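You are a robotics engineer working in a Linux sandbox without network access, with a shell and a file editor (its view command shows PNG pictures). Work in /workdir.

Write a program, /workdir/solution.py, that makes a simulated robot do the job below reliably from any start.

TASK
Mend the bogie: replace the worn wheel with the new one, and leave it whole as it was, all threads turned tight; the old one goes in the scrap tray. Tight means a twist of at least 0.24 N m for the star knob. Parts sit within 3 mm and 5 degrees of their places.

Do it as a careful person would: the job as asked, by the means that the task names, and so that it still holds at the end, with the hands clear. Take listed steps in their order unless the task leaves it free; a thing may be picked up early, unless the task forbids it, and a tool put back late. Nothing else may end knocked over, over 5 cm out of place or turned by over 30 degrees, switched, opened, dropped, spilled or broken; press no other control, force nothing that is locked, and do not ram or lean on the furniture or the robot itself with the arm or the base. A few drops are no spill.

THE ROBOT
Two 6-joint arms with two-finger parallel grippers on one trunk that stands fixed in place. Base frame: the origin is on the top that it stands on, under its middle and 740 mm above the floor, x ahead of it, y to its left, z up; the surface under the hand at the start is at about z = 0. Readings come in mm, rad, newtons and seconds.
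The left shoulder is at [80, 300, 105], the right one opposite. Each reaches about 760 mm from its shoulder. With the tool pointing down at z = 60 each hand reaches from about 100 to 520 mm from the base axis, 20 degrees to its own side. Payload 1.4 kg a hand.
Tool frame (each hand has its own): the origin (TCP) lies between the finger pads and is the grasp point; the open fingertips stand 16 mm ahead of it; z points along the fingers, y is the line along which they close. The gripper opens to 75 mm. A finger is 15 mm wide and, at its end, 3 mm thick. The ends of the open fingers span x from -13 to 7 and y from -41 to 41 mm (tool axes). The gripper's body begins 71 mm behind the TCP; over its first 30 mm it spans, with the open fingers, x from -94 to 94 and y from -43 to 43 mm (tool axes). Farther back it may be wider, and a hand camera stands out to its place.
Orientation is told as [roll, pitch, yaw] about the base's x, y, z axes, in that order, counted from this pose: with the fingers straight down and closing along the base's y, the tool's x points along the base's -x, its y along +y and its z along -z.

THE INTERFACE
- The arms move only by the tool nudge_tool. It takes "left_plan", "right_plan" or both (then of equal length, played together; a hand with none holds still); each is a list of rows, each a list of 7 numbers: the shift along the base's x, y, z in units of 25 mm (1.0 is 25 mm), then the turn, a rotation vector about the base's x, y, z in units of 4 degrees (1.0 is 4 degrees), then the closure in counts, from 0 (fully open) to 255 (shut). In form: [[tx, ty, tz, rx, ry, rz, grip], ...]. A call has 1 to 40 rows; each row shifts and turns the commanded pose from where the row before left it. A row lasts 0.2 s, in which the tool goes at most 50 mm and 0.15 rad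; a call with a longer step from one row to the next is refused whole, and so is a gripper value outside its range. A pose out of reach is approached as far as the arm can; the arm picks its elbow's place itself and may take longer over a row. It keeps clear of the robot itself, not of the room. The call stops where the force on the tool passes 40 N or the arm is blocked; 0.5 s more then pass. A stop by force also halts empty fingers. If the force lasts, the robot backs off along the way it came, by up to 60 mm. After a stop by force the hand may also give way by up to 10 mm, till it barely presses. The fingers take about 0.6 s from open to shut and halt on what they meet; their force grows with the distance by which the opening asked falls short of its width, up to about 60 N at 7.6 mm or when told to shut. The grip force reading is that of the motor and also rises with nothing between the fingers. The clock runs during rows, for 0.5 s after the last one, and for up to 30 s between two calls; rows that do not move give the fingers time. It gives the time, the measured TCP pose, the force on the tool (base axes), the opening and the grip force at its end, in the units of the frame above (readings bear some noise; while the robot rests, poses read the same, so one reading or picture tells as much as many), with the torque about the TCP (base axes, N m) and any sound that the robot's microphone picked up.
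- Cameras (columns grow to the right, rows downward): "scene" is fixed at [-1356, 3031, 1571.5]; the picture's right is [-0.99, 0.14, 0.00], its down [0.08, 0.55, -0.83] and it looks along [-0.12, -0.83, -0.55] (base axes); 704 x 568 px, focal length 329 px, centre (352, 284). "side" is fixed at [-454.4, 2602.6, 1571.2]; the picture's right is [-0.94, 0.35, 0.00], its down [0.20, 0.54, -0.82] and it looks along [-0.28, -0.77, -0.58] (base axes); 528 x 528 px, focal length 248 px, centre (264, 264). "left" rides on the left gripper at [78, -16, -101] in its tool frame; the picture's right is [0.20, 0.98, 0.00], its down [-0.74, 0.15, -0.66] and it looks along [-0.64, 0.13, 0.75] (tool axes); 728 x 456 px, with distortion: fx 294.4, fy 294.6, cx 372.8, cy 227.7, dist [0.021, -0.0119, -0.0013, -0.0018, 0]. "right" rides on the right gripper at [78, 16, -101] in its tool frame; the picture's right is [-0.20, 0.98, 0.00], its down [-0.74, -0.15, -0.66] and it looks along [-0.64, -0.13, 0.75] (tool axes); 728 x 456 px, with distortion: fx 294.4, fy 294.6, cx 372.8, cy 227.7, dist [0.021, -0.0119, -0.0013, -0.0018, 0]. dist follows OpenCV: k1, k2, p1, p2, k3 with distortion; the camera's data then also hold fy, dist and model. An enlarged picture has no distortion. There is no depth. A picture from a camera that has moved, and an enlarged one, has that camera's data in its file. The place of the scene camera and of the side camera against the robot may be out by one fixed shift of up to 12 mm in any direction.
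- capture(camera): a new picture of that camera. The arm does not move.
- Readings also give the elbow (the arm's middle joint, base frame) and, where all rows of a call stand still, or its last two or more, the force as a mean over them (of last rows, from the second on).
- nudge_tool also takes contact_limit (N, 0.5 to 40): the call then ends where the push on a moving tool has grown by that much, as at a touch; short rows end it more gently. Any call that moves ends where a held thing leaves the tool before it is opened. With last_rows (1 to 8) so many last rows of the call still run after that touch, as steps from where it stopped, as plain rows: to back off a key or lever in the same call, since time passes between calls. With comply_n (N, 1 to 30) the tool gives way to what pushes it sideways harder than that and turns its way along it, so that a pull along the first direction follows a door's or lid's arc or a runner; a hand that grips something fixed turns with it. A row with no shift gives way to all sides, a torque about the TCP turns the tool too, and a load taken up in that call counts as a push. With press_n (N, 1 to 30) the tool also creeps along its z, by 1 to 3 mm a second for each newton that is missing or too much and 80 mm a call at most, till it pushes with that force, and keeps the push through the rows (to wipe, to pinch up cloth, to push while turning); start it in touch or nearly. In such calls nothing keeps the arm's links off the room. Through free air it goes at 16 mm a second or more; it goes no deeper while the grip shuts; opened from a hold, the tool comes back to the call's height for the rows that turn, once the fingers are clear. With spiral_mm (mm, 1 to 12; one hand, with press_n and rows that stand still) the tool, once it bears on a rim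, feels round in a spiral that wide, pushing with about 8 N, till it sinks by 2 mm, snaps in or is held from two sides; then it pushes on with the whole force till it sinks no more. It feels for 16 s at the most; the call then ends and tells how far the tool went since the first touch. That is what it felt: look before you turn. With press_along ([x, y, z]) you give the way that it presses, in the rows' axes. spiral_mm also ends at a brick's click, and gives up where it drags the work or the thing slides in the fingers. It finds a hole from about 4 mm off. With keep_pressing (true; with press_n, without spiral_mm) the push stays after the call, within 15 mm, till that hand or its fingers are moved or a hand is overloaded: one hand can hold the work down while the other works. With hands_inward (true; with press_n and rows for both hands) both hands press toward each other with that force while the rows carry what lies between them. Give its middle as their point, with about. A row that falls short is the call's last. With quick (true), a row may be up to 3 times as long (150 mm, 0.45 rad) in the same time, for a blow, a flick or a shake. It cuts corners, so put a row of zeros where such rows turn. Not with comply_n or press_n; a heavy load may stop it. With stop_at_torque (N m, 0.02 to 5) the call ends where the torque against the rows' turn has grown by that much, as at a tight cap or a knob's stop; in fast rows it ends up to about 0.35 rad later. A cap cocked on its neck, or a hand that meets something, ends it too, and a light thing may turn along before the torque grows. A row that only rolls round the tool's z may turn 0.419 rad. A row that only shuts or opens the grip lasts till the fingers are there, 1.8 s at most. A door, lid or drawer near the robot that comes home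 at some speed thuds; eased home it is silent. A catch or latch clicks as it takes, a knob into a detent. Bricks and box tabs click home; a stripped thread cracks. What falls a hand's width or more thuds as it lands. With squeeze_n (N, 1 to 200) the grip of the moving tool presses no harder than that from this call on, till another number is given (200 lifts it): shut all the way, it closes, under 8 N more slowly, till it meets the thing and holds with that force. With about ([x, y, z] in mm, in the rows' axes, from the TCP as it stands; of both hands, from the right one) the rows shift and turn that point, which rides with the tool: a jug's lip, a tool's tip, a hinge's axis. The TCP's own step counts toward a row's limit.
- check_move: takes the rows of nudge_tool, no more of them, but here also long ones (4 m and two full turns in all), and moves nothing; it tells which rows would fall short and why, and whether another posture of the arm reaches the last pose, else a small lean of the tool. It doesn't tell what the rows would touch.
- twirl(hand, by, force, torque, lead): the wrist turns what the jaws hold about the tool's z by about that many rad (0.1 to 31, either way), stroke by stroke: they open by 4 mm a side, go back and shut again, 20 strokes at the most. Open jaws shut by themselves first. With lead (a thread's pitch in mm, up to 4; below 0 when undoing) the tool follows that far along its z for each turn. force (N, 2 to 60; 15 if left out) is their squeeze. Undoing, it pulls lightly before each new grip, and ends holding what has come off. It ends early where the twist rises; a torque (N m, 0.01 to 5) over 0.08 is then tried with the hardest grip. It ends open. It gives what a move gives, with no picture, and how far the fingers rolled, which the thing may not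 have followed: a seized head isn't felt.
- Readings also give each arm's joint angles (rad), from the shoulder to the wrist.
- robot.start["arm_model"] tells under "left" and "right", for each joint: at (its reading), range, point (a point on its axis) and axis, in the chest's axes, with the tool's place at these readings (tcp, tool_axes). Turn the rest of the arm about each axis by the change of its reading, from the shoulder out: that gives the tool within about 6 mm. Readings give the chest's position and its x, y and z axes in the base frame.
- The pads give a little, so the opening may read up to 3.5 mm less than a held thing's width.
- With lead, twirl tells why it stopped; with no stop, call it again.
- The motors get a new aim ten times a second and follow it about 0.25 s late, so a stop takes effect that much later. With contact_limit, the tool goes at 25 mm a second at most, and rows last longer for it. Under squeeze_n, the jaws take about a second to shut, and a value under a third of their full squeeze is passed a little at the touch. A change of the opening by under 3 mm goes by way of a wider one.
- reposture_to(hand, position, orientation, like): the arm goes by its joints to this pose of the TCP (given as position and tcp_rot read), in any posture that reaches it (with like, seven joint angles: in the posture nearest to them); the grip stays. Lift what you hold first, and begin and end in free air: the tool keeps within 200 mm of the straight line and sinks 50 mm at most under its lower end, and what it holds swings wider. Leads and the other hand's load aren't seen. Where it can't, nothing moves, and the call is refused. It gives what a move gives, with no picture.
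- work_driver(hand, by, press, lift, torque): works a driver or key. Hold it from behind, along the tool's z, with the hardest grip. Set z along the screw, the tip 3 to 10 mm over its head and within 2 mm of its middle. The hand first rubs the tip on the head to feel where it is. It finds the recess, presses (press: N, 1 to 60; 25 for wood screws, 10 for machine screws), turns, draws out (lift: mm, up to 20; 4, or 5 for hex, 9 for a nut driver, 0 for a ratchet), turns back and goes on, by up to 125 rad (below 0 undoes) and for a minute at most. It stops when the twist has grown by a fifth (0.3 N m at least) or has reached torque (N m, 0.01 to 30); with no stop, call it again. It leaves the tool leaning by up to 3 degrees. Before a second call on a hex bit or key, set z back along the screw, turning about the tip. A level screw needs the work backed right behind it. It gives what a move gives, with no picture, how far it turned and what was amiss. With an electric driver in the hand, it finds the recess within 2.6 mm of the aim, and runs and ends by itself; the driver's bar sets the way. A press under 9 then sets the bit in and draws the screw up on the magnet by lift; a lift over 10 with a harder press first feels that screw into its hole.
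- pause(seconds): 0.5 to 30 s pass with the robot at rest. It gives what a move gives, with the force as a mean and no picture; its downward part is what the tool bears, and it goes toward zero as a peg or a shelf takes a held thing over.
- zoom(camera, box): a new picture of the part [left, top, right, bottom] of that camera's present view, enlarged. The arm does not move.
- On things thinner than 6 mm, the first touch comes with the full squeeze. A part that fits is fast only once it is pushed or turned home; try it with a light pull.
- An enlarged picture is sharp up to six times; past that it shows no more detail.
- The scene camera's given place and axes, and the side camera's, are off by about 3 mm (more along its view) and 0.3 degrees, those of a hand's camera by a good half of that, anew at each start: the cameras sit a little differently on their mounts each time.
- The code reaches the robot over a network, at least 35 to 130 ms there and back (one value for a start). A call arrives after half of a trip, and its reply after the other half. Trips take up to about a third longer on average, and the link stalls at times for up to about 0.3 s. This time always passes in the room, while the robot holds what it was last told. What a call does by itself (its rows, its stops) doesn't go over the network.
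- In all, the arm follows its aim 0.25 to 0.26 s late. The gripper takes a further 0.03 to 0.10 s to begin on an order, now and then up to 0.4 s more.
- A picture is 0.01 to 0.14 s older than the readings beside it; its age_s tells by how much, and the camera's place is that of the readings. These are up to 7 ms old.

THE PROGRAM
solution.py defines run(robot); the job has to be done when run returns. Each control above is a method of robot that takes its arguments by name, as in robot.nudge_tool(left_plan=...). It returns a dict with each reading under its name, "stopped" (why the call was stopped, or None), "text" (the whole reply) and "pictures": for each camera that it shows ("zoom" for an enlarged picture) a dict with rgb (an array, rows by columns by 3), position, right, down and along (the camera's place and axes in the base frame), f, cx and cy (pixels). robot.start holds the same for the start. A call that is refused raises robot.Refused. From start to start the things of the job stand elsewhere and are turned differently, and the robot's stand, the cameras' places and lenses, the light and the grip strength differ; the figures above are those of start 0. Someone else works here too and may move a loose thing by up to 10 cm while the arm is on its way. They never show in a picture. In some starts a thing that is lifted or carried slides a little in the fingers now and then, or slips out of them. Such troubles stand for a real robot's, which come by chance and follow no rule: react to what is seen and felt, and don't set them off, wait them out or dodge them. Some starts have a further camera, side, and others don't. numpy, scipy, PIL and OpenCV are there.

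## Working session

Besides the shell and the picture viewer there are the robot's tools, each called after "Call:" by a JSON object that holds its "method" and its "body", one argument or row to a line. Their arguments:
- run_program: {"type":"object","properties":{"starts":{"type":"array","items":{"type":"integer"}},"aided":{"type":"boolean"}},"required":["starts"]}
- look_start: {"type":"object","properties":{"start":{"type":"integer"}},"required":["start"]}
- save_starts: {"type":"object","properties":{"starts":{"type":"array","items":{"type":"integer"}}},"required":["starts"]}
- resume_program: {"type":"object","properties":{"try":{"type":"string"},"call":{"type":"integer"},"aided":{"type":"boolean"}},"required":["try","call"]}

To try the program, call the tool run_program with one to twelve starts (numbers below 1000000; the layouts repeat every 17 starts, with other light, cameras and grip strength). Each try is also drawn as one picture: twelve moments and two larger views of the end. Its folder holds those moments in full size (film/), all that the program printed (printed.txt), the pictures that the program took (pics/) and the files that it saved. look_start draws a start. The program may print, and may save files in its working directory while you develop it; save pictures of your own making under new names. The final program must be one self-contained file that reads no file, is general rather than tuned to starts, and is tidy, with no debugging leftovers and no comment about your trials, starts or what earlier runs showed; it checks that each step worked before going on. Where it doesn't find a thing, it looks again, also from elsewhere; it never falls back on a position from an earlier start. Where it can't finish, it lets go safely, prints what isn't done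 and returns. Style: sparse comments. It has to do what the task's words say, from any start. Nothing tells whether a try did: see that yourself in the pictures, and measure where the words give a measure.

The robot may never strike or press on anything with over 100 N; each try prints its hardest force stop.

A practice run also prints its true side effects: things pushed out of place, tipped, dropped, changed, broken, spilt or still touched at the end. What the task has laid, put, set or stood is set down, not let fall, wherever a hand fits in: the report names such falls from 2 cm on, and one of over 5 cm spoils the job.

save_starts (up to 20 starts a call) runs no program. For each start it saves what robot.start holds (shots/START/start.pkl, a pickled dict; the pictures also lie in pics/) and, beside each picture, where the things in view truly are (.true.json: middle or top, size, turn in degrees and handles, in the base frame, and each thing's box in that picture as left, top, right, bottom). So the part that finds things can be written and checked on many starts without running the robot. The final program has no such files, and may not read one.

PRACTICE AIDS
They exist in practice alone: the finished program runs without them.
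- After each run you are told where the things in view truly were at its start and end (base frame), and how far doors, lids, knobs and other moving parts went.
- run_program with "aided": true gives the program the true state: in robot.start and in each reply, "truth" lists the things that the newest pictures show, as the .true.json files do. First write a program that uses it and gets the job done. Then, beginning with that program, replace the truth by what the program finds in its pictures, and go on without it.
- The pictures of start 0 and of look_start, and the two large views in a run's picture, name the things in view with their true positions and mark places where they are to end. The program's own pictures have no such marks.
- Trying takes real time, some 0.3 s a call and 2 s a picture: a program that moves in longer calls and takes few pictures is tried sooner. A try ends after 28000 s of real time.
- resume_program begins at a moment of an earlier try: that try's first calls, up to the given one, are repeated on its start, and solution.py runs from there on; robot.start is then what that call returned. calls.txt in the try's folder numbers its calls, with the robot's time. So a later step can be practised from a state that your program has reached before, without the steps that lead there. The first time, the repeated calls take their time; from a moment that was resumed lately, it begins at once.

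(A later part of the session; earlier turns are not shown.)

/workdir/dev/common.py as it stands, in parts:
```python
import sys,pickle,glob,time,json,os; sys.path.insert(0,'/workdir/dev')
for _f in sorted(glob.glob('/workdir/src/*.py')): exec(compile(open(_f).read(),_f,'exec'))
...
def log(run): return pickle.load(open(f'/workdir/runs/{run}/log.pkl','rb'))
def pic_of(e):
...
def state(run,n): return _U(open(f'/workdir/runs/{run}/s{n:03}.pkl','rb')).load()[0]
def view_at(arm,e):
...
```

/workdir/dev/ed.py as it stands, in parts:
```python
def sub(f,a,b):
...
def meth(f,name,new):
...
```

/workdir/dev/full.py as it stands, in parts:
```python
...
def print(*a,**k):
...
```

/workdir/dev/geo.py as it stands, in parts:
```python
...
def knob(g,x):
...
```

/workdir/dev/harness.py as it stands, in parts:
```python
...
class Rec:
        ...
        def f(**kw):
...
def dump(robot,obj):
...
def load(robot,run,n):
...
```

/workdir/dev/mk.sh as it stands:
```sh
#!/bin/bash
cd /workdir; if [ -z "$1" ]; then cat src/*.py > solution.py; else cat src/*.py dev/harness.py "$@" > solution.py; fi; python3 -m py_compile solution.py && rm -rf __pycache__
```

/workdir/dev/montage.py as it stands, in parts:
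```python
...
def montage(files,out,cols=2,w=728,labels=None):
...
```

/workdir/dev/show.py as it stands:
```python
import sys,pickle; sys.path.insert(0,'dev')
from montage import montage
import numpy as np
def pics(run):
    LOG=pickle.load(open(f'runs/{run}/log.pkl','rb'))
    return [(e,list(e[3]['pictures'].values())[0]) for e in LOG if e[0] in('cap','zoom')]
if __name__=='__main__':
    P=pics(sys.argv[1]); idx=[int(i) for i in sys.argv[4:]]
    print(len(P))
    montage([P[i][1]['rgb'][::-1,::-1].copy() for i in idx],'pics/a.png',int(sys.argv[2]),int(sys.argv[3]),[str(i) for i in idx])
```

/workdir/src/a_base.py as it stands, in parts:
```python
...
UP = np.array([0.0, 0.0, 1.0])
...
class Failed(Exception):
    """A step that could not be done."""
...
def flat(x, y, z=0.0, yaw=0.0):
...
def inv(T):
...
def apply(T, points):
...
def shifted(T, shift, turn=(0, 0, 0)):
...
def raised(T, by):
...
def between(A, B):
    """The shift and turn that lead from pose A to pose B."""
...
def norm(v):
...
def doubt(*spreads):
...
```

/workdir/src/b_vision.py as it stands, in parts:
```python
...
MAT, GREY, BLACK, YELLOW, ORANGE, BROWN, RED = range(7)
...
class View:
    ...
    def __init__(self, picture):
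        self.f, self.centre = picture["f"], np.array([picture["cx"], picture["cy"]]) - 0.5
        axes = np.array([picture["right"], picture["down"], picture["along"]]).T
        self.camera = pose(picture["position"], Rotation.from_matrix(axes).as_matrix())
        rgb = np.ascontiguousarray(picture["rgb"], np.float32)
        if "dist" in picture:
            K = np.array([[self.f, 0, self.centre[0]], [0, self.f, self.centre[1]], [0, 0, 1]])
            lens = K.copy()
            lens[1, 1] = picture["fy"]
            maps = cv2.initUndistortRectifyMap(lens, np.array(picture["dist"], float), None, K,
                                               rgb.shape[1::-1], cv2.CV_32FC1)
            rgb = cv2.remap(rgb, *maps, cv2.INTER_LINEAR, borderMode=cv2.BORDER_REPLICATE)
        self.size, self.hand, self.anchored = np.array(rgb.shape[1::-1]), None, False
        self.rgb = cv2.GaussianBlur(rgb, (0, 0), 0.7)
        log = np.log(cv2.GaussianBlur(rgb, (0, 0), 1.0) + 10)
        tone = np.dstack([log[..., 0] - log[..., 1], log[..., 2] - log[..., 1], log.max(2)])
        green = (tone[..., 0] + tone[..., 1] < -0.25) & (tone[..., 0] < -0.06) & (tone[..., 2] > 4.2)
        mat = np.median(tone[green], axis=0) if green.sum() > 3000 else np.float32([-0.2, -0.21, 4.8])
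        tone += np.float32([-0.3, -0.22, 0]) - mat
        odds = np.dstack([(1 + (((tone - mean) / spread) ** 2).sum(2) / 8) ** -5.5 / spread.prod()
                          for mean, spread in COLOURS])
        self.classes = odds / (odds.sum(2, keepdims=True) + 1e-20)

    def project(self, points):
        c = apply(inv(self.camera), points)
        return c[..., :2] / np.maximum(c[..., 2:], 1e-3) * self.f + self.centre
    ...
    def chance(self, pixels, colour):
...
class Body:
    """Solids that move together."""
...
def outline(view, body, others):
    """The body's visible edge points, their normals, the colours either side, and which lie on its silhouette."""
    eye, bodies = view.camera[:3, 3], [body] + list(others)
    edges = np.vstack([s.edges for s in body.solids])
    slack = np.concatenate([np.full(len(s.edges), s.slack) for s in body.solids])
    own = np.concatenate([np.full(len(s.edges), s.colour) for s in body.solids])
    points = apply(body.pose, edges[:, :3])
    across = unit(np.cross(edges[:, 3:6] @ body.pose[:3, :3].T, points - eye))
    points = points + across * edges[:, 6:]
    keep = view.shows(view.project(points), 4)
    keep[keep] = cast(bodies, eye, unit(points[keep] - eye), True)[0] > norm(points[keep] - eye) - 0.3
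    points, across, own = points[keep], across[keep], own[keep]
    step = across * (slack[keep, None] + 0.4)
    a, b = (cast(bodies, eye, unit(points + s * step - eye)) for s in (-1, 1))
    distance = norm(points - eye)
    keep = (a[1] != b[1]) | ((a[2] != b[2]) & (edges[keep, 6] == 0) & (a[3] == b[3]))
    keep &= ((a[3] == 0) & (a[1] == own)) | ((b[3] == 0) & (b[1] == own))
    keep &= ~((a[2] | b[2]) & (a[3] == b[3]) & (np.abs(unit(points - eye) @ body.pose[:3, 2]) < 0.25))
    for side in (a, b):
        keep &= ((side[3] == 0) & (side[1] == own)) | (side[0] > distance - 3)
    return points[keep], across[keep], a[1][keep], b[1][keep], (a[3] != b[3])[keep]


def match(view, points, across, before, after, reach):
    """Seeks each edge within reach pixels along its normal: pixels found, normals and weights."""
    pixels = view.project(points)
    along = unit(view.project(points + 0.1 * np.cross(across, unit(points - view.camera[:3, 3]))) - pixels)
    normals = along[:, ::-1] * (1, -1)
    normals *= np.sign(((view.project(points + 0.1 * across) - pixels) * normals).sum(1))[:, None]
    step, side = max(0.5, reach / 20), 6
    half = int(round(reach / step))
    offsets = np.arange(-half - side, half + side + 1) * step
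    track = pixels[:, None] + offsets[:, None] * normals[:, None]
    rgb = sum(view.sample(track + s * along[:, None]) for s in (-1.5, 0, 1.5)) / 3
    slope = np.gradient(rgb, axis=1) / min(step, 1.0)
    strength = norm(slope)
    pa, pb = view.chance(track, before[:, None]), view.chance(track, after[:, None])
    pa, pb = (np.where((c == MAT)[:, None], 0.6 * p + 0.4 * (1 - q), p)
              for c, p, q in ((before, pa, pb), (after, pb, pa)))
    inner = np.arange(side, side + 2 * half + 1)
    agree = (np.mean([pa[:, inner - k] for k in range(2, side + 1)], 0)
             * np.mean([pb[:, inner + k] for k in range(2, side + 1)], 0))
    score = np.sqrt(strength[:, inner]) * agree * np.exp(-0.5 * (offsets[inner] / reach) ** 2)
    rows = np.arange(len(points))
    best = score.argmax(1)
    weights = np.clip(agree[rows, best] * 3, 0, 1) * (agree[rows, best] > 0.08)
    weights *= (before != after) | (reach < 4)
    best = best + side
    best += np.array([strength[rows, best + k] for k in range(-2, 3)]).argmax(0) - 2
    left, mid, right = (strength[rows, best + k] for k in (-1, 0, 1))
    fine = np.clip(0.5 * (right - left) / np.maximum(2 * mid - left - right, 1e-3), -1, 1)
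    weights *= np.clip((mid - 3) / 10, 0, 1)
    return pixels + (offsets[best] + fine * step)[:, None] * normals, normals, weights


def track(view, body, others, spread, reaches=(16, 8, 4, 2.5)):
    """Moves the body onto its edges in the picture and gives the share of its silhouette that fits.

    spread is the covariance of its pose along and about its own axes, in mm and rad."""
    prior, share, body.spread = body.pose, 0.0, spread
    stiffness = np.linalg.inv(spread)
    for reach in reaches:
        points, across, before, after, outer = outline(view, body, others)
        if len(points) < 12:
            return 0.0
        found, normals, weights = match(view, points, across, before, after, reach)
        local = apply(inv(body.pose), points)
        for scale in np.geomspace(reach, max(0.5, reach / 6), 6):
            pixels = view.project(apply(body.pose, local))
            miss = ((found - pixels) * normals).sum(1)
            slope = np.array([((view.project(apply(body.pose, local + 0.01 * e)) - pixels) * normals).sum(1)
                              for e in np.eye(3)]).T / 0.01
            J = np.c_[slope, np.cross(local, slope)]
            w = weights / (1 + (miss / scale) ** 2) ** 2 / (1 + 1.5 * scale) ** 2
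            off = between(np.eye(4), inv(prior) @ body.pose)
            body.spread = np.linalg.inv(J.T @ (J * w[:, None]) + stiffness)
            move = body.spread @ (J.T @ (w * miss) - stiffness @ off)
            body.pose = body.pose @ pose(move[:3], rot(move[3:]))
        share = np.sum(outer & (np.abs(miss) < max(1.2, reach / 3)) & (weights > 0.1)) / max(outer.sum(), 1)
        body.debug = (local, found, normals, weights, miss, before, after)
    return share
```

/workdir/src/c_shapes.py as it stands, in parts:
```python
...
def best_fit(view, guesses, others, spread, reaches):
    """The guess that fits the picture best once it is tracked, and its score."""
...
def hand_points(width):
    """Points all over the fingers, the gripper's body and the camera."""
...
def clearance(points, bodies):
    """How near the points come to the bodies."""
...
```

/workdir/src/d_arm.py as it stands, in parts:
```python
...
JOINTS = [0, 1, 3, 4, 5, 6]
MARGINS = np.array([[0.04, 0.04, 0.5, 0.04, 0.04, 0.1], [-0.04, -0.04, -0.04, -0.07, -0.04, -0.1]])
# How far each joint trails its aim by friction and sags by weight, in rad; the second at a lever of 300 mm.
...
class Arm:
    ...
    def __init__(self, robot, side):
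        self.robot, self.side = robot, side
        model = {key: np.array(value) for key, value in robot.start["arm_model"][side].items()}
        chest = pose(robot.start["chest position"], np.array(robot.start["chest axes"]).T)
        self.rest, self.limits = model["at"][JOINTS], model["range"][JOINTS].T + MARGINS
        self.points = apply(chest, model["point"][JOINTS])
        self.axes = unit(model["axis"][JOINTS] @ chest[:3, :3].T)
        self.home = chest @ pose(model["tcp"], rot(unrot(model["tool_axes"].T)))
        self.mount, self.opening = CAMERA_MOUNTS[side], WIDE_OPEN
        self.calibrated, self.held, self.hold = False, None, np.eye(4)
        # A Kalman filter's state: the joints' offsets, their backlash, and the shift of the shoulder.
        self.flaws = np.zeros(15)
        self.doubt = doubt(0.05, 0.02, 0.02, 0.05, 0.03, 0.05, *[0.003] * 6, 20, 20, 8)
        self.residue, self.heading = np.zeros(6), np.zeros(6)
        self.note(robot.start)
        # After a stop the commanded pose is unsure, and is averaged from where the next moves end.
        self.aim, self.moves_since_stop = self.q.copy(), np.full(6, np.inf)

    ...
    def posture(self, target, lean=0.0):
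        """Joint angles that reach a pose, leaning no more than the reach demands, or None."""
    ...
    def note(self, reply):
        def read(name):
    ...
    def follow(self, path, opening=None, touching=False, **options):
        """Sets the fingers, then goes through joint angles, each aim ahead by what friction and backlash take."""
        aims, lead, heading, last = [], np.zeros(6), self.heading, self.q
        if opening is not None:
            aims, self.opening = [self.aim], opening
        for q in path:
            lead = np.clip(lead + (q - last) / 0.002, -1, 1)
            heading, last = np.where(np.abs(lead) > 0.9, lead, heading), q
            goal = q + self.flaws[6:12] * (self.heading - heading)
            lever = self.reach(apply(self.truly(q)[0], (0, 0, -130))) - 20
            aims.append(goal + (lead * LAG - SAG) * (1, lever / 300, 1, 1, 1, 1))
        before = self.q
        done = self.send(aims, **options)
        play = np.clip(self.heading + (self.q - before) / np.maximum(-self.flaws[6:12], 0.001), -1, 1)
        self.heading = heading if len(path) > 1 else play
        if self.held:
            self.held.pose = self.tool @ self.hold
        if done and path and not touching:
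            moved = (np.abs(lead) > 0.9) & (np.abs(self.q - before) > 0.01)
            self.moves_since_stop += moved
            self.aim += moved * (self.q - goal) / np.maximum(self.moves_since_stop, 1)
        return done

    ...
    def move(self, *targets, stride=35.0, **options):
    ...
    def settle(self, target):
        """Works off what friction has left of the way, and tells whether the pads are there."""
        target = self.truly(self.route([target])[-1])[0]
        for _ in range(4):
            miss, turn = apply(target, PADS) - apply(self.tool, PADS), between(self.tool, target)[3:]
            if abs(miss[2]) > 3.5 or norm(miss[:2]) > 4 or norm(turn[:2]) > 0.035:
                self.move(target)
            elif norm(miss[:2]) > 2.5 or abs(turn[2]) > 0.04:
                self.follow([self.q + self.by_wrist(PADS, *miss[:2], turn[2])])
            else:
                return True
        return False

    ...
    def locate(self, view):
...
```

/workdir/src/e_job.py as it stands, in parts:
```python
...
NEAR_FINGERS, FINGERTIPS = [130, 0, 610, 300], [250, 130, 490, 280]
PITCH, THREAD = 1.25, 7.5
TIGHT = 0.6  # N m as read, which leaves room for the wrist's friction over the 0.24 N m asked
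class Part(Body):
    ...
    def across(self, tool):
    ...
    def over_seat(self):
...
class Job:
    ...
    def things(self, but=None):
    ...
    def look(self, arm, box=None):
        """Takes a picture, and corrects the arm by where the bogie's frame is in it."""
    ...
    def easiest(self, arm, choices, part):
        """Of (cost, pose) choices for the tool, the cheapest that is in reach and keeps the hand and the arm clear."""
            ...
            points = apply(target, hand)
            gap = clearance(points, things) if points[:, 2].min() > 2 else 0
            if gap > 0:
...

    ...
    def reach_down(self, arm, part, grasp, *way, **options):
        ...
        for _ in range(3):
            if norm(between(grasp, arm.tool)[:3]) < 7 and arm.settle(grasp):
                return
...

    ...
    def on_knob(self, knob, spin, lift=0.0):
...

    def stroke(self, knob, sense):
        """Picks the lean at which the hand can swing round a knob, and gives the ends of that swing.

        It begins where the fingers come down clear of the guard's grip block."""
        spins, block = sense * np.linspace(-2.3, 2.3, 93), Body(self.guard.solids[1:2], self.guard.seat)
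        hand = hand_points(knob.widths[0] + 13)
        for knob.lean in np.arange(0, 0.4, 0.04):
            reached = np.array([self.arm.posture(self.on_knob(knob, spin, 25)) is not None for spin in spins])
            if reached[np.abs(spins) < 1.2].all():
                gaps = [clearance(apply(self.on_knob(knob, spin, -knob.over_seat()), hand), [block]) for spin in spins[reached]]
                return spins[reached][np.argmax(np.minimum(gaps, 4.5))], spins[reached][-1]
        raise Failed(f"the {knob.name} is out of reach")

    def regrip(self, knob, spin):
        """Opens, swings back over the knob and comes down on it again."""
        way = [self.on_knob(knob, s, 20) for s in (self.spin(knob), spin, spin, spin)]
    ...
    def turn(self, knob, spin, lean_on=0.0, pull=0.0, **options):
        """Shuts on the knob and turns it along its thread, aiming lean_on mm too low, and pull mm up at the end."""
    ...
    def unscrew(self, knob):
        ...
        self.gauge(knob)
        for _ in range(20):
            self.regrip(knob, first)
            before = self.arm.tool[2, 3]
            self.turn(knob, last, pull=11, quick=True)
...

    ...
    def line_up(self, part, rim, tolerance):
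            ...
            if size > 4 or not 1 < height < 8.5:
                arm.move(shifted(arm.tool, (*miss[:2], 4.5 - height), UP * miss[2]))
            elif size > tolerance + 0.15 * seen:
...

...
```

```bash
cd /workdir && cat > /tmp/e.py <<'E'
import sys; sys.path.insert(0,'/workdir/dev')
from ed import *
sub(D,"0.04, 0.04, 0.1], [-0.04, -0.04, -0.04, -0.07, -0.04, -0.1]]","0.04, 0.04, 0.14], [-0.04, -0.04, -0.04, -0.07, -0.04, -0.14]]")
sub(D,"""        # After a stop the commanded pose is unsure, and is averaged from where the next moves end.
        self.aim, self.moves_since_stop = self.q.copy(), np.full(6, np.inf)""",
"""        # The commanded pose isn't read, and jumps at a stop: it is averaged from where the last moves ended.
        self.aim, self.moves_since_stop = self.q.copy(), np.full(6, np.inf)""")
sub(D,"np.maximum(self.moves_since_stop, 1)","np.clip(self.moves_since_stop, 1, 5)")
sub(D,"norm(miss[:2]) > 4 or norm(turn[:2]) > 0.035:","norm(miss[:2]) > 4 or norm(turn * (1, 1, 0.2)) > 0.035:")
sub(J,"            if norm(between(grasp, arm.tool)[:3]) < 7 and arm.settle(grasp):","            if norm(between(grasp, arm.tool) * (1, 1, 1, 30, 30, 30)) < 7.5 and arm.settle(grasp):")
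sub(J,"if points[:, 2].min() > 2 else 0","if points[:, 2].min() > (-4 if arm.held else 2) else 0")
meth(J,'stroke','''
    def stroke(self, knob, sense):
        """Picks the lean at which the hand can swing round a knob, and gives the ends of that swing.

        It begins where the fingers come down clear of the guard's grip block."""
        spins, block = sense * np.linspace(-2.3, 2.3, 93), Body(self.guard.solids[1:2], self.guard.seat)
        hand = hand_points(knob.widths[0] + 13)
        for knob.lean in np.arange(0, 0.4, 0.04):
            reached = np.array([self.arm.posture(self.on_knob(knob, spin, 25)) is not None for spin in spins])
            if reached[np.abs(spins) < 1.2].all():
                spins = spins[reached]
                gaps = [clearance(apply(self.on_knob(knob, spin, -knob.over_seat()), hand), [block]) for spin in spins]
                return spins[np.argmax(0.7 * np.minimum(gaps, 4.5) - sense * spins)], spins[-1]
        raise Failed(f"the {knob.name} is out of reach")
''')
sub(J,"""        for _ in range(20):
            self.regrip(knob, first)
            before""","""        for _ in np.arange(0, MOST_TURN, last - first):
            self.regrip(knob, first)
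            before""")
sub(J,"""        for _ in range(20):
            self.regrip(knob, first)
            self.turn(knob, last, lean_on""","""        for _ in np.arange(0, MOST_TURN, first - last):
            self.regrip(knob, first)
            self.turn(knob, last, lean_on""")
sub(J,"PITCH, THREAD = 1.25, 7.5","PITCH, THREAD, MOST_TURN = 1.25, 7.5, 20 * np.pi")
sub(J,"arm.move(shifted(arm.tool, (*miss[:2], 4.5 - height), UP * miss[2]))","arm.move(raised(rim, 4.5) @ inv(arm.hold))")
# tolerant outside
sub(V,"""    return points[keep], across[keep], a[1][keep], b[1][keep], (a[3] != b[3])[keep]
""","""    flip = (a[3] != 0)[:, None]
    colours = np.where(flip, np.c_[b[1], a[1]], np.c_[a[1], b[1]])
    return points[keep], np.where(flip, -across, across)[keep], colours[keep], (a[3] != b[3])[keep]
""")
sub(V,"their normals, the colours either side,","their outward normals, the colours either side,")
sub(V,"def match(view, points, across, before, after, reach):","def match(view, points, across, colours, outer, reach):")
sub(V,"""    pa, pb = view.chance(track, before[:, None]), view.chance(track, after[:, None])
    pa, pb = (np.where((c == MAT)[:, None], 0.6 * p + 0.4 * (1 - q), p)
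              for c, p, q in ((before, pa, pb), (after, pb, pa)))
""","""    before, after = view.chance(track, colours[:, :1]), view.chance(track, colours[:, 1:])
    after[outer] = 0.6 * after[outer] + 0.4 * (1 - before[outer])
""")
sub(V,"pa[:, inner - k]","before[:, inner - k]")
sub(V,"pb[:, inner + k]","after[:, inner + k]")
sub(V,"weights *= (before != after) | (reach < 4)","weights *= (colours[:, 0] != colours[:, 1]) | (reach < 4)")
sub(V,"points, across, before, after, outer = outline","points, across, colours, outer = outline")
sub(V,"match(view, points, across, before, after, reach)\n        local","match(view, points, across, colours, outer, reach)\n        local")
sub(V,"miss, before, after)","miss)")
E
cp -r src /tmp/src_028; python3 /tmp/e.py
cat > dev/t24.py <<'E'
# replays looks and confirms of a run from its trace; prints scores (SRC=dir to compare versions)
import os,re
from common import *
if os.environ.get('SRC'):
    for _f in sorted(glob.glob(os.environ['SRC']+'/*.py')): exec(compile(open(_f).read(),_f,'exec'))
out=[]
for run in sys.argv[1:]:
    cps=sorted(int(f[-7:-4]) for f in glob.glob(f'/workdir/runs/{run}/s*.pkl')); job=None
    conf={int(m[0]):m for m in re.findall(r'(\d+)   confirm (.+?) (True|False) \((\S+), .*?\) \[(.*?)\] yaw (\S+)',open(f'/workdir/runs/{run}/trace.txt').read())}
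    for e in log(run):
        if job and e[1]=='nudge_tool':
            for a in job.arms: a.note(e[3])
        if job and e[0] in conf:
            m=conf[e[0]]; arm=[a for a in job.arms if a.side==e[2]['camera']][0]; arm.held=None
            p=[p for p in job.parts if p.name==m[1]][0]; T=flat(*map(float,m[4].split()),np.radians(float(m[5]))); p.pose=shifted(T,(1,-1,1))
            v=view_at(arm,e); arm.picture=lambda box=None: arm.locate(v); job.look(arm); job.look(arm)
            b,sc=best_fit(v,[Body(p.solids,p.pose)],job.things(p)+[v.hand],doubt(4,4,4,.05,.05,.2),(24,12,6,4,2.5))
            out.append((run,e[0],m[1],v.anchored,sc,b.pose if b else T,arm.tool))
        if e[0] in cps: job=state(run,e[0])
pickle.dump(out,open('/tmp/t24_'+('old' if os.environ.get('SRC') else 'new')+'.pkl','wb'))
E
export OMP_NUM_THREADS=1; R="028_start1 028_start5 028_start4"; (SRC=/tmp/src_028 python3 dev/t24.py $R & python3 dev/t24.py $R; wait); python3 - <<'E'
import pickle,numpy as np
np.set_printoptions(precision=1,suppress=True)
for a,b in zip(*[pickle.load(open(f'/tmp/t24_{k}.pkl','rb')) for k in ('old','new')]):
    print(a[0][-6:],a[1],a[2].ljust(11),a[3],b[3],f'{a[4]:.2f} {b[4]:.2f}',(b[5]-a[5])[:3,3],(b[6]-a[6])[:3,3])
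E
```

```text
start1 24 right knob  True True 0.63 0.64 [-0. -0.  0.] [0. 0. 0.]
start1 46 right knob  True True 0.73 0.78 [-0.  0. -0.] [0. 0. 0.]
start1 49 right knob  True True 0.72 0.72 [-0.  0.  0.] [0. 0. 0.]
start1 52 right knob  True True 0.56 0.56 [-0.  0.  0.] [0. 0. 0.]
start1 54 left knob   True True 0.45 0.44 [-0.  0.  0.] [0. 0. 0.]
start1 86 left knob   True True 0.63 0.64 [-0.  0. -0.] [0. 0. 0.]
start1 89 left knob   False False 0.70 0.70 [-0. -0.  0.] [0. 0. 0.]
start1 92 left knob   False False 0.53 0.53 [0. 0. 0.] [0. 0. 0.]
start1 95 guard       True True 0.88 0.98 [0.  0.2 0. ] [0. 0. 0.]
start1 101 guard       True True 0.91 0.94 [-0. -0.  0.] [0. 0. 0.]
start1 104 guard       False False 0.92 0.92 [0. 0. 0.] [0. 0. 0.]
start1 107 guard       False False 0.96 0.96 [-0.  0.  0.] [0. 0. 0.]
start1 110 worn wheel  True True 0.72 0.73 [ 0. -0. -0.] [0. 0. 0.]
start1 128 worn wheel  True True 0.65 0.65 [-0.  0.  0.] [0. 0. 0.]
start1 131 scrap tray  False False 0.67 0.67 [-0. -0.  0.] [0. 0. 0.]
start1 134 scrap tray  False False 0.74 0.74 [ 0.  0. -0.] [0. 0. 0.]
start1 136 worn wheel  False False 0.58 0.59 [ 0. -0.  0.] [0. 0. 0.]
start1 139 worn wheel  False False 0.59 0.59 [ 0. -0.  0.] [0. 0. 0.]
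start1 142 new wheel   True True 0.86 0.86 [-0. -0. -0.] [0. 0. 0.]
start1 149 new wheel   False False 0.82 0.86 [-0. -0.  0.] [0. 0. 0.]
start1 153 new wheel   True True 0.83 0.85 [-0. -0.  0.] [0. 0. 0.]
start1 156 new wheel   True True 0.86 0.87 [-0. -0.  0.] [0. 0. 0.]
start1 159 new wheel   True True 0.83 0.85 [ 0. -0.  0.] [0. 0. 0.]
start1 162 new wheel   True True 0.83 0.85 [ 0. -0. -0.] [0. 0. 0.]
start1 166 new wheel   True True 0.85 0.86 [-0. -0. -0.] [0. 0. 0.]
start1 170 new wheel   True True 0.84 0.84 [-0. -0.  0.] [0. 0. 0.]
start1 173 guard       False False 0.95 0.95 [0. 0. 0.] [0. 0. 0.]
start1 185 guard       False False 0.95 0.95 [-0.  0.  0.] [0. 0. 0.]
start1 189 guard       True True 0.87 0.88 [-0.  -0.2  0.1] [0. 0. 0.]
start1 200 guard       True True 0.91 0.89 [-0.1 -0.   0.3] [0. 0. 0.]
start1 207 guard       True True 0.87 0.91 [ 0.  -0.4  0.1] [0. 0. 0.]
start1 218 guard       True True 0.89 0.94 [-0.  -0.   0.1] [0. 0. 0.]
start1 221 left knob   False False 0.59 0.59 [ 0.  0. -0.] [0. 0. 0.]
start1 270 left knob   False False 0.56 0.56 [-0.  0.  0.] [0. 0. 0.]
start1 278 left knob   False False 0.72 0.72 [ 0. -0.  0.] [0. 0. 0.]
start1 282 left knob   True True 0.60 0.62 [ 0.  0. -0.] [0. 0. 0.]
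start1 311 left knob   True True 0.47 0.48 [ 0.  0. -0.] [0. 0. 0.]
start1 314 right knob  True True 0.72 0.72 [ 0.  0. -0.] [0. 0. 0.]
start1 341 right knob  True True 0.74 0.74 [-0.  0.  0.] [0. 0. 0.]
start1 347 right knob  True True 0.79 0.79 [-0. -0.  0.] [0. 0. 0.]
start1 351 right knob  True True 0.64 0.68 [ 0. -0. -0.] [0. 0. 0.]
start1 354 right knob  True True 0.73 0.71 [ 0. -0. -0.] [0. 0. 0.]
start1 434 right knob  True True 0.46 0.50 [ 0.1  0.  -0.1] [0. 0. 0.]
start1 436 right knob  True True 0.49 0.51 [ 0.   0.  -0.1] [0. 0. 0.]
start1 475 right knob  True True 0.49 0.49 [-0. -0.  0.] [0. 0. 0.]
start1 477 left knob   True True 0.58 0.56 [-0.  0. -0.] [0. 0. 0.]
start1 513 left knob   True True 0.42 0.43 [-0.   0.  -0.1] [0. 0. 0.]
start5 24 right knob  True True 0.59 0.60 [-0. -0.  0.] [0. 0. 0.]
start5 48 right knob  True True 0.68 0.74 [-0.  0. -0.] [0. 0. 0.]
start5 51 right knob  True True 0.72 0.72 [-0.  0.  0.] [0. 0. 0.]
start5 54 right knob  True True 0.76 0.76 [-0. -0. -0.] [0. 0. 0.]
start5 56 left knob   True True 0.47 0.50 [-0.  0.  0.] [0. 0. 0.]
start5 78 left knob   True True 0.58 0.60 [-0. -0.  0.] [0. 0. 0.]
start5 81 left knob   True True 0.73 0.73 [ 0. -0. -0.] [0. 0. 0.]
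start5 84 left knob   True True 0.74 0.74 [ 0. -0. -0.] [0. 0. 0.]
start5 87 guard       True True 0.90 0.98 [-0.   0.2  0.1] [0. 0. 0.]
start5 92 guard       True True 0.90 0.94 [ 0.1 -0.3  0. ] [0. 0. 0.]
start5 95 guard       False False 0.94 0.94 [-0.1  0.   0. ] [0. 0. 0.]
start5 98 guard       False False 0.94 0.94 [-0.1  0.   0. ] [0. 0. 0.]
start5 101 worn wheel  True True 0.78 0.77 [ 0. -0. -0.] [0. 0. 0.]
start5 106 worn wheel  True True 0.72 0.74 [ 0.  0. -0.] [0. 0. 0.]
start5 109 scrap tray  False False 0.74 0.74 [-0. -0.  0.] [0. 0. 0.]
start5 112 scrap tray  False False 0.74 0.74 [-0.  0. -0.] [0. 0. 0.]
start5 114 worn wheel  False False 0.55 0.56 [ 0.  0. -0.] [0. 0. 0.]
start5 117 worn wheel  False False 0.49 0.51 [-0.  0. -0.] [0. 0. 0.]
start5 120 new wheel   True True 0.85 0.85 [ 0. -0.  0.] [0. 0. 0.]
start5 126 new wheel   False False 0.76 0.79 [ 0. -0. -0.] [0. 0. 0.]
start5 130 new wheel   True True 0.86 0.90 [-0. -0.  0.] [0. 0. 0.]
start5 134 new wheel   True True 0.84 0.88 [-0. -0.  0.] [0. 0. 0.]
start5 137 new wheel   True True 0.83 0.88 [-0. -0. -0.] [0. 0. 0.]
start5 146 new wheel   True True 0.81 0.85 [-0.  0.  0.] [0. 0. 0.]
start5 150 new wheel   True True 0.88 0.90 [ 0. -0. -0.] [0. 0. 0.]
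start5 153 guard       False False 0.95 0.95 [-0.1  0.   0. ] [0. 0. 0.]
start5 158 guard       False False 0.93 0.93 [-0.1  0.   0. ] [0. 0. 0.]
start5 162 guard       True True 0.88 0.91 [ 0.1 -0.4 -0. ] [0. 0. 0.]
start5 191 guard       True True 0.91 0.95 [ 0. -0.  0.] [0. 0. 0.]
start5 194 left knob   True True 0.69 0.69 [ 0. -0.  0.] [0. 0. 0.]
start5 199 left knob   True True 0.74 0.74 [ 0. -0. -0.] [0. 0. 0.]
start5 203 left knob   True True 0.77 0.80 [-0.  0.  0.] [0. 0. 0.]
start5 207 left knob   True True 0.79 0.79 [-0.  0.  0.] [0. 0. 0.]
start5 219 left knob   True True 0.76 0.81 [-0.  0.  0.] [0. 0. 0.]
start5 221 left knob   True True 0.77 0.77 [-0. -0.  0.] [0. 0. 0.]
start5 225 left knob   True True 0.66 0.66 [ 0. -0. -0.] [0. 0. 0.]
start5 228 right knob  True True 0.69 0.69 [0. 0. 0.] [0. 0. 0.]
start5 233 right knob  True True 0.81 0.81 [-0. -0. -0.] [0. 0. 0.]
start5 237 right knob  True True 0.80 0.81 [ 0.  0. -0.] [0. 0. 0.]
start5 239 right knob  True True 0.78 0.80 [-0.  0.  0.] [0. 0. 0.]
start5 243 right knob  True True 0.57 0.54 [ 0.  -0.  -0.1] [0. 0. 0.]
start5 245 right knob  True True 0.53 0.54 [ 0.  -0.  -0.1] [0. 0. 0.]
start5 278 right knob  True True 0.45 0.39 [3.1 1.9 3.4] [0. 0. 0.]
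start5 280 left knob   True True 0.44 0.44 [ 0.  0. -0.] [0. 0. 0.]
start5 314 left knob   True True 0.15 0.19 [ 1.6 -0.6 -0.5] [0. 0. 0.]
start5 317 left knob   True True 0.37 0.39 [ 0.1  0.  -0.1] [0. 0. 0.]
start5 324 left knob   True True 0.41 0.43 [-0.  -0.1  0.1] [0. 0. 0.]
start4 18 right knob  True True 0.77 0.75 [-0.  0.  0.] [0. 0. 0.]
start4 49 right knob  True True 0.85 0.88 [ 0.  0. -0.] [0. 0. 0.]
start4 52 right knob  True True 0.87 0.87 [ 0. -0. -0.] [0. 0. 0.]
start4 55 right knob  True True 0.79 0.79 [0. 0. 0.] [0. 0. 0.]
start4 57 left knob   True True 0.58 0.62 [-0.   0.   0.1] [0. 0. 0.]
start4 89 left knob   True True 0.62 0.62 [-0.  0. -0.] [0. 0. 0.]
start4 92 left knob   True True 0.81 0.81 [-0. -0. -0.] [0. 0. 0.]
start4 95 left knob   True True 0.72 0.72 [ 0. -0.  0.] [0. 0. 0.]
start4 98 guard       True True 0.89 0.96 [-0.   0.1  0.2] [0. 0. 0.]
start4 103 guard       True True 0.91 0.96 [ 0.  -0.   0.1] [0. 0. 0.]
start4 106 guard       True True 0.94 0.94 [0. 0. 0.] [0. 0. 0.]
start4 109 guard       True True 0.95 0.95 [-0.1 -0.   0. ] [0. 0. 0.]
start4 112 worn wheel  True True 0.77 0.79 [-0. -0. -0.] [0. 0. 0.]
start4 117 worn wheel  True True 0.76 0.76 [ 0. -0. -0.] [0. 0. 0.]
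start4 120 scrap tray  False False 0.71 0.71 [ 0.  0. -0.] [0. 0. 0.]
start4 122 worn wheel  False False 0.54 0.57 [-0. -0.  0.] [0. 0. 0.]
start4 125 worn wheel  False False 0.49 0.50 [ 0.   0.  -0.1] [0. 0. 0.]
start4 128 new wheel   True True 0.00 0.00 [0. 0. 0.] [0. 0. 0.]
start4 132 new wheel   False False 0.84 0.84 [-0.  0.  0.] [0. 0. 0.]
start4 137 new wheel   False False 0.80 0.87 [ 0.  0. -0.] [0. 0. 0.]
start4 141 new wheel   True True 0.81 0.88 [ 0.  0. -0.] [0. 0. 0.]
start4 145 new wheel   True True 0.80 0.89 [ 0. -0. -0.] [0. 0. 0.]
start4 148 new wheel   True True 0.83 0.88 [-0. -0.  0.] [0. 0. 0.]
start4 152 new wheel   True True 0.80 0.89 [-0. -0.  0.] [0. 0. 0.]
start4 156 new wheel   True True 0.83 0.86 [-0.  0. -0.] [0. 0. 0.]
start4 159 guard       False False 0.95 0.95 [-0.  0.  0.] [0. 0. 0.]
start4 164 guard       True True 0.94 0.94 [-0.  0.  0.] [0. 0. 0.]
start4 168 guard       True True 0.95 0.95 [ 0.1 -0.3 -0. ] [0. 0. 0.]
start4 173 guard       True True 0.94 0.94 [ 0.1 -0.3 -0. ] [0. 0. 0.]
start4 177 guard       True True 0.92 0.96 [ 0. -0. -0.] [0. 0. 0.]
start4 180 left knob   True True 0.74 0.74 [ 0. -0.  0.] [0. 0. 0.]
start4 185 left knob   True True 0.88 0.88 [ 0. -0. -0.] [0. 0. 0.]
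start4 189 left knob   True True 0.69 0.69 [-0. -0.  0.] [0. 0. 0.]
start4 193 left knob   True True 0.70 0.71 [-0.  0.  0.] [0. 0. 0.]
start4 197 left knob   True True 0.58 0.59 [ 0.  0. -0.] [0. 0. 0.]
start4 200 right knob  True True 0.76 0.76 [ 0. -0. -0.] [0. 0. 0.]
start4 206 right knob  True True 0.83 0.83 [ 0. -0. -0.] [0. 0. 0.]
start4 210 right knob  True True 0.77 0.80 [-0.  0.  0.] [0. 0. 0.]
start4 218 right knob  True True 0.76 0.79 [-0. -0. -0.] [0. 0. 0.]
start4 222 right knob  True True 0.75 0.75 [ 0. -0. -0.] [0. 0. 0.]
start4 226 right knob  True True 0.60 0.63 [ 0.1 -0.   0. ] [0. 0. 0.]
start4 228 right knob  True True 0.54 0.56 [-0.  0.  0.] [0. 0. 0.]
start4 255 right knob  True True 0.46 0.47 [ 0.1  0.  -0.2] [0. 0. 0.]
start4 257 left knob   True True 0.67 0.66 [ 0.   0.  -0.1] [0. 0. 0.]
start4 285 left knob   True True 0.44 0.45 [-0.  0.  0.] [0. 0. 0.]
```

```bash
cd /workdir && OMP_NUM_THREADS=1 python3 - <<'E'
import sys; sys.path.insert(0,'dev')
from common import *
ims=[]
for run,n,c in (('028_start5',324,(377,215)),('028_start1',311,(375,225)),('028_start4',285,None),('028_start4',49,None)):
    e=[e for e in log(run) if e[0]==n][0]; im=pic_of(e)['rgb'][::-1,::-1]; o=cv2.imread(f'runs/{run}/o{n:03}.jpg')[...,::-1]
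    s=im.shape[1]/760; c=np.array(c or (377,205))*s; r=int(75*s); x,y=c.astype(int)
    for i in (im,o): ims.append(cv2.resize((255*(i[y-r:y+r,x-r:x+r]/255)**0.6).astype('u1'),(380,380),interpolation=cv2.INTER_CUBIC))
montage(ims,'pics/a.png',4,380,list('abcdefgh'))
E
```

```text
(no output)
```

View /workdir/pics/a.png

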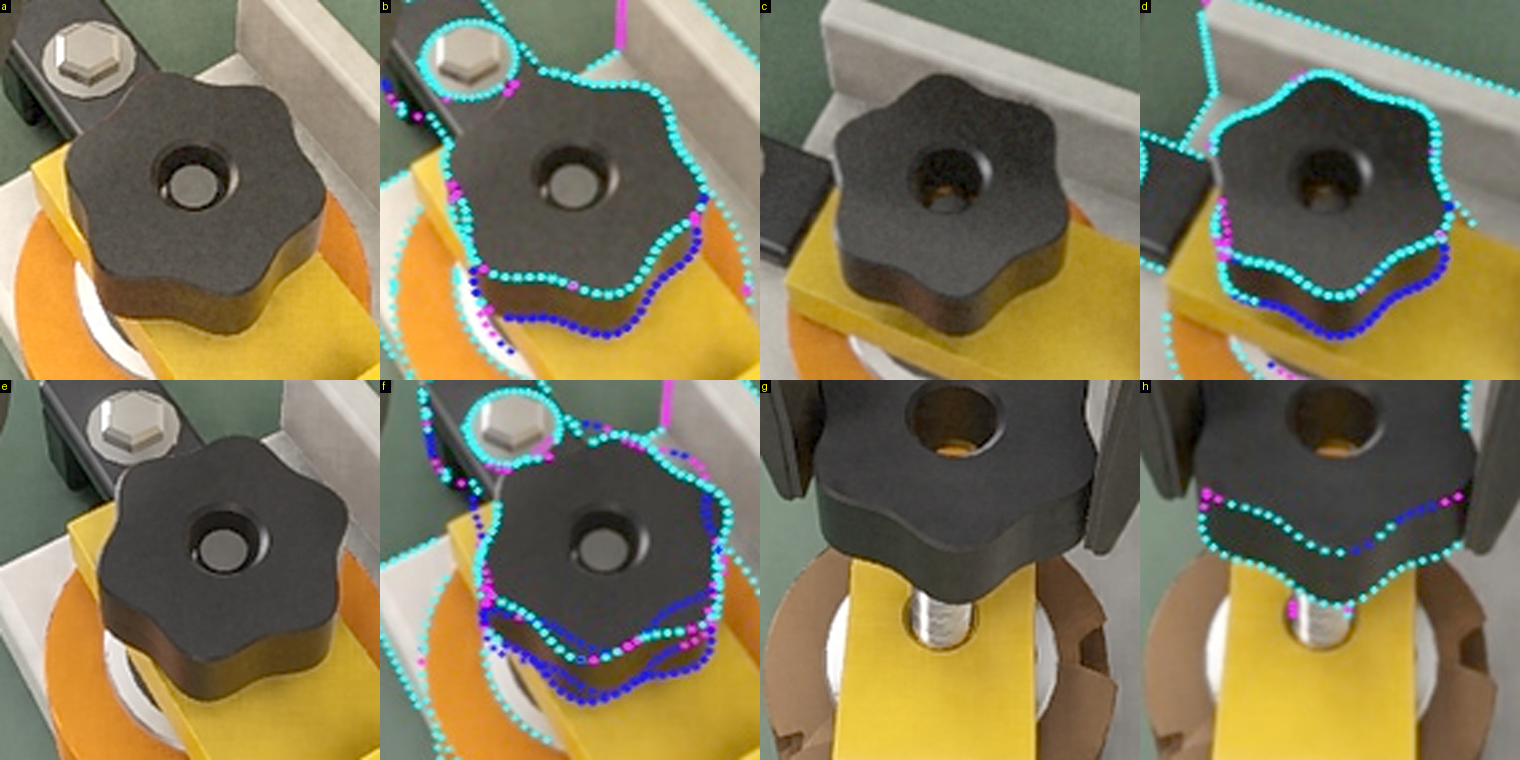

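```bash
cd /workdir && cat > /tmp/e.py <<'E'
import sys; sys.path.insert(0,'/workdir/dev')
from ed import *
sub(V,"""+ 1e-20)

""","""+ 1e-20)
        self.classes[..., BLACK] += 0.4 * self.classes[..., BROWN]  # glossy black mirrors the yellow guard

""")
E
python3 /tmp/e.py; export OMP_NUM_THREADS=1; R="028_start1 028_start5 028_start4"; python3 dev/t24.py $R; python3 - <<'E'
import sys; sys.path.insert(0,'dev')
from common import *
for a,b in zip(*[pickle.load(open(f'/tmp/t24_{k}.pkl','rb')) for k in ('old','new')]):
    if a[4]<0.56 or b[4]<a[4]-0.03: print(a[0][-6:],a[1],a[2].ljust(11),a[3],b[3],f'{a[4]:.2f} {b[4]:.2f}',(b[5]-a[5])[:3,3])
    if a[2]=='guard' and 45<a[5][2,3]<60:
        n=sorted(int(f[-7:-4]) for f in glob.glob(f'/workdir/runs/{a[0]}/s*.pkl'))[0]; S=state(a[0],n).guard.seat
        print('   guard',a[0],a[1],(inv(S)@a[5])[:3,3],(inv(S)@b[5])[:3,3])
E
grep -n "^128 \|^129\|^13[0-2] " runs/028_start4/trace.txt | cut -c1-200
```

```text
start1 54 left knob   True True 0.45 0.75 [ 0.46 -0.01 -0.44]
start1 92 left knob   False False 0.53 0.54 [-0.04 -0.04 -0.  ]
   guard 028_start1 95 [ 0.4   0.05 -0.07] [ 0.19  0.05 -0.02]
   guard 028_start1 218 [ 0.96  0.28 -0.66] [ 0.97  0.24 -0.52]
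start1 270 left knob   False False 0.56 0.56 [-0. -0.  0.]
start1 311 left knob   True True 0.47 0.64 [-0.31 -0.14  0.4 ]
start1 434 right knob  True True 0.46 0.77 [-0.55  0.16  0.64]
start1 436 right knob  True True 0.49 0.77 [-0.35  0.05  0.42]
start1 475 right knob  True True 0.49 0.71 [-0.   -0.02  0.14]
start1 513 left knob   True True 0.42 0.69 [-0.    0.1  -0.01]
start5 56 left knob   True True 0.47 0.80 [ 0.01 -0.01  0.1 ]
   guard 028_start5 87 [ 0.36  0.2  -0.3 ] [ 0.14  0.17 -0.19]
start5 114 worn wheel  False False 0.55 0.56 [ 0.    0.   -0.01]
start5 117 worn wheel  False False 0.49 0.51 [-0.    0.01  0.01]
   guard 028_start5 191 [-0.49  0.08  0.02] [-0.46  0.12  0.02]
start5 245 right knob  True True 0.53 0.79 [-0.22  0.02  0.44]
start5 278 right knob  True True 0.45 0.68 [-0.61 -0.3   0.8 ]
start5 280 left knob   True True 0.44 0.67 [-0.94 -0.35  1.18]
start5 314 left knob   True True 0.15 0.29 [-0.11  0.45 -0.2 ]
start5 317 left knob   True True 0.37 0.63 [-0.51 -0.47  1.07]
start5 324 left knob   True True 0.41 0.59 [-0.01  0.05  0.09]
   guard 028_start4 98 [ 0.31  0.17 -0.24] [ 0.22  0.12 -0.07]
start4 122 worn wheel  False False 0.54 0.57 [-0.02 -0.01  0.04]
start4 125 worn wheel  False False 0.49 0.48 [ 0.03  0.05 -0.08]
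start4 128 new wheel   True True 0.00 0.00 [0. 0. 0.]
   guard 028_start4 177 [-0.37 -0.09  0.03] [-0.33 -0.05  0.02]
start4 228 right knob  True True 0.54 0.78 [-0.17  0.06  0.26]
start4 255 right knob  True True 0.46 0.72 [ 0.09  0.04 -0.13]
start4 285 left knob   True True 0.44 0.59 [-0.02 -0.02  0.13]
86:128 look l True 1.0 [ 0.5 -0.1  0.1 -0.  -0.  -0. ]
87:128   confirm new wheel False (0.0, 0.0, 1) [432.4 197.7  -0.1] yaw -23.6 tilt 0.2 []
88:129 look l True 1.0 [ 1.8 -0.2  0.1 -0.  -0.1  0.1]
89:129   find new wheel True (0.83, 1.0, 4) [447.4 284.7   0.6] yaw 52.2 tilt 0.4 [([445.0, 287.0, 13.0], 31.0, 0)] 26
90:132 look l False 0.0 [-1.7  0.  -0.1  0.   0.  -0.1]
91:132   confirm new wheel True (0.85, 1.0, 1) [448.  283.6   0. ] yaw 50.3 tilt 0.3 [([445.0, 287.0, 13.0], 31.0, 0)]
```

```bash
cd /workdir && dev/mk.sh dev/full.py
```

```text
(no output)
```

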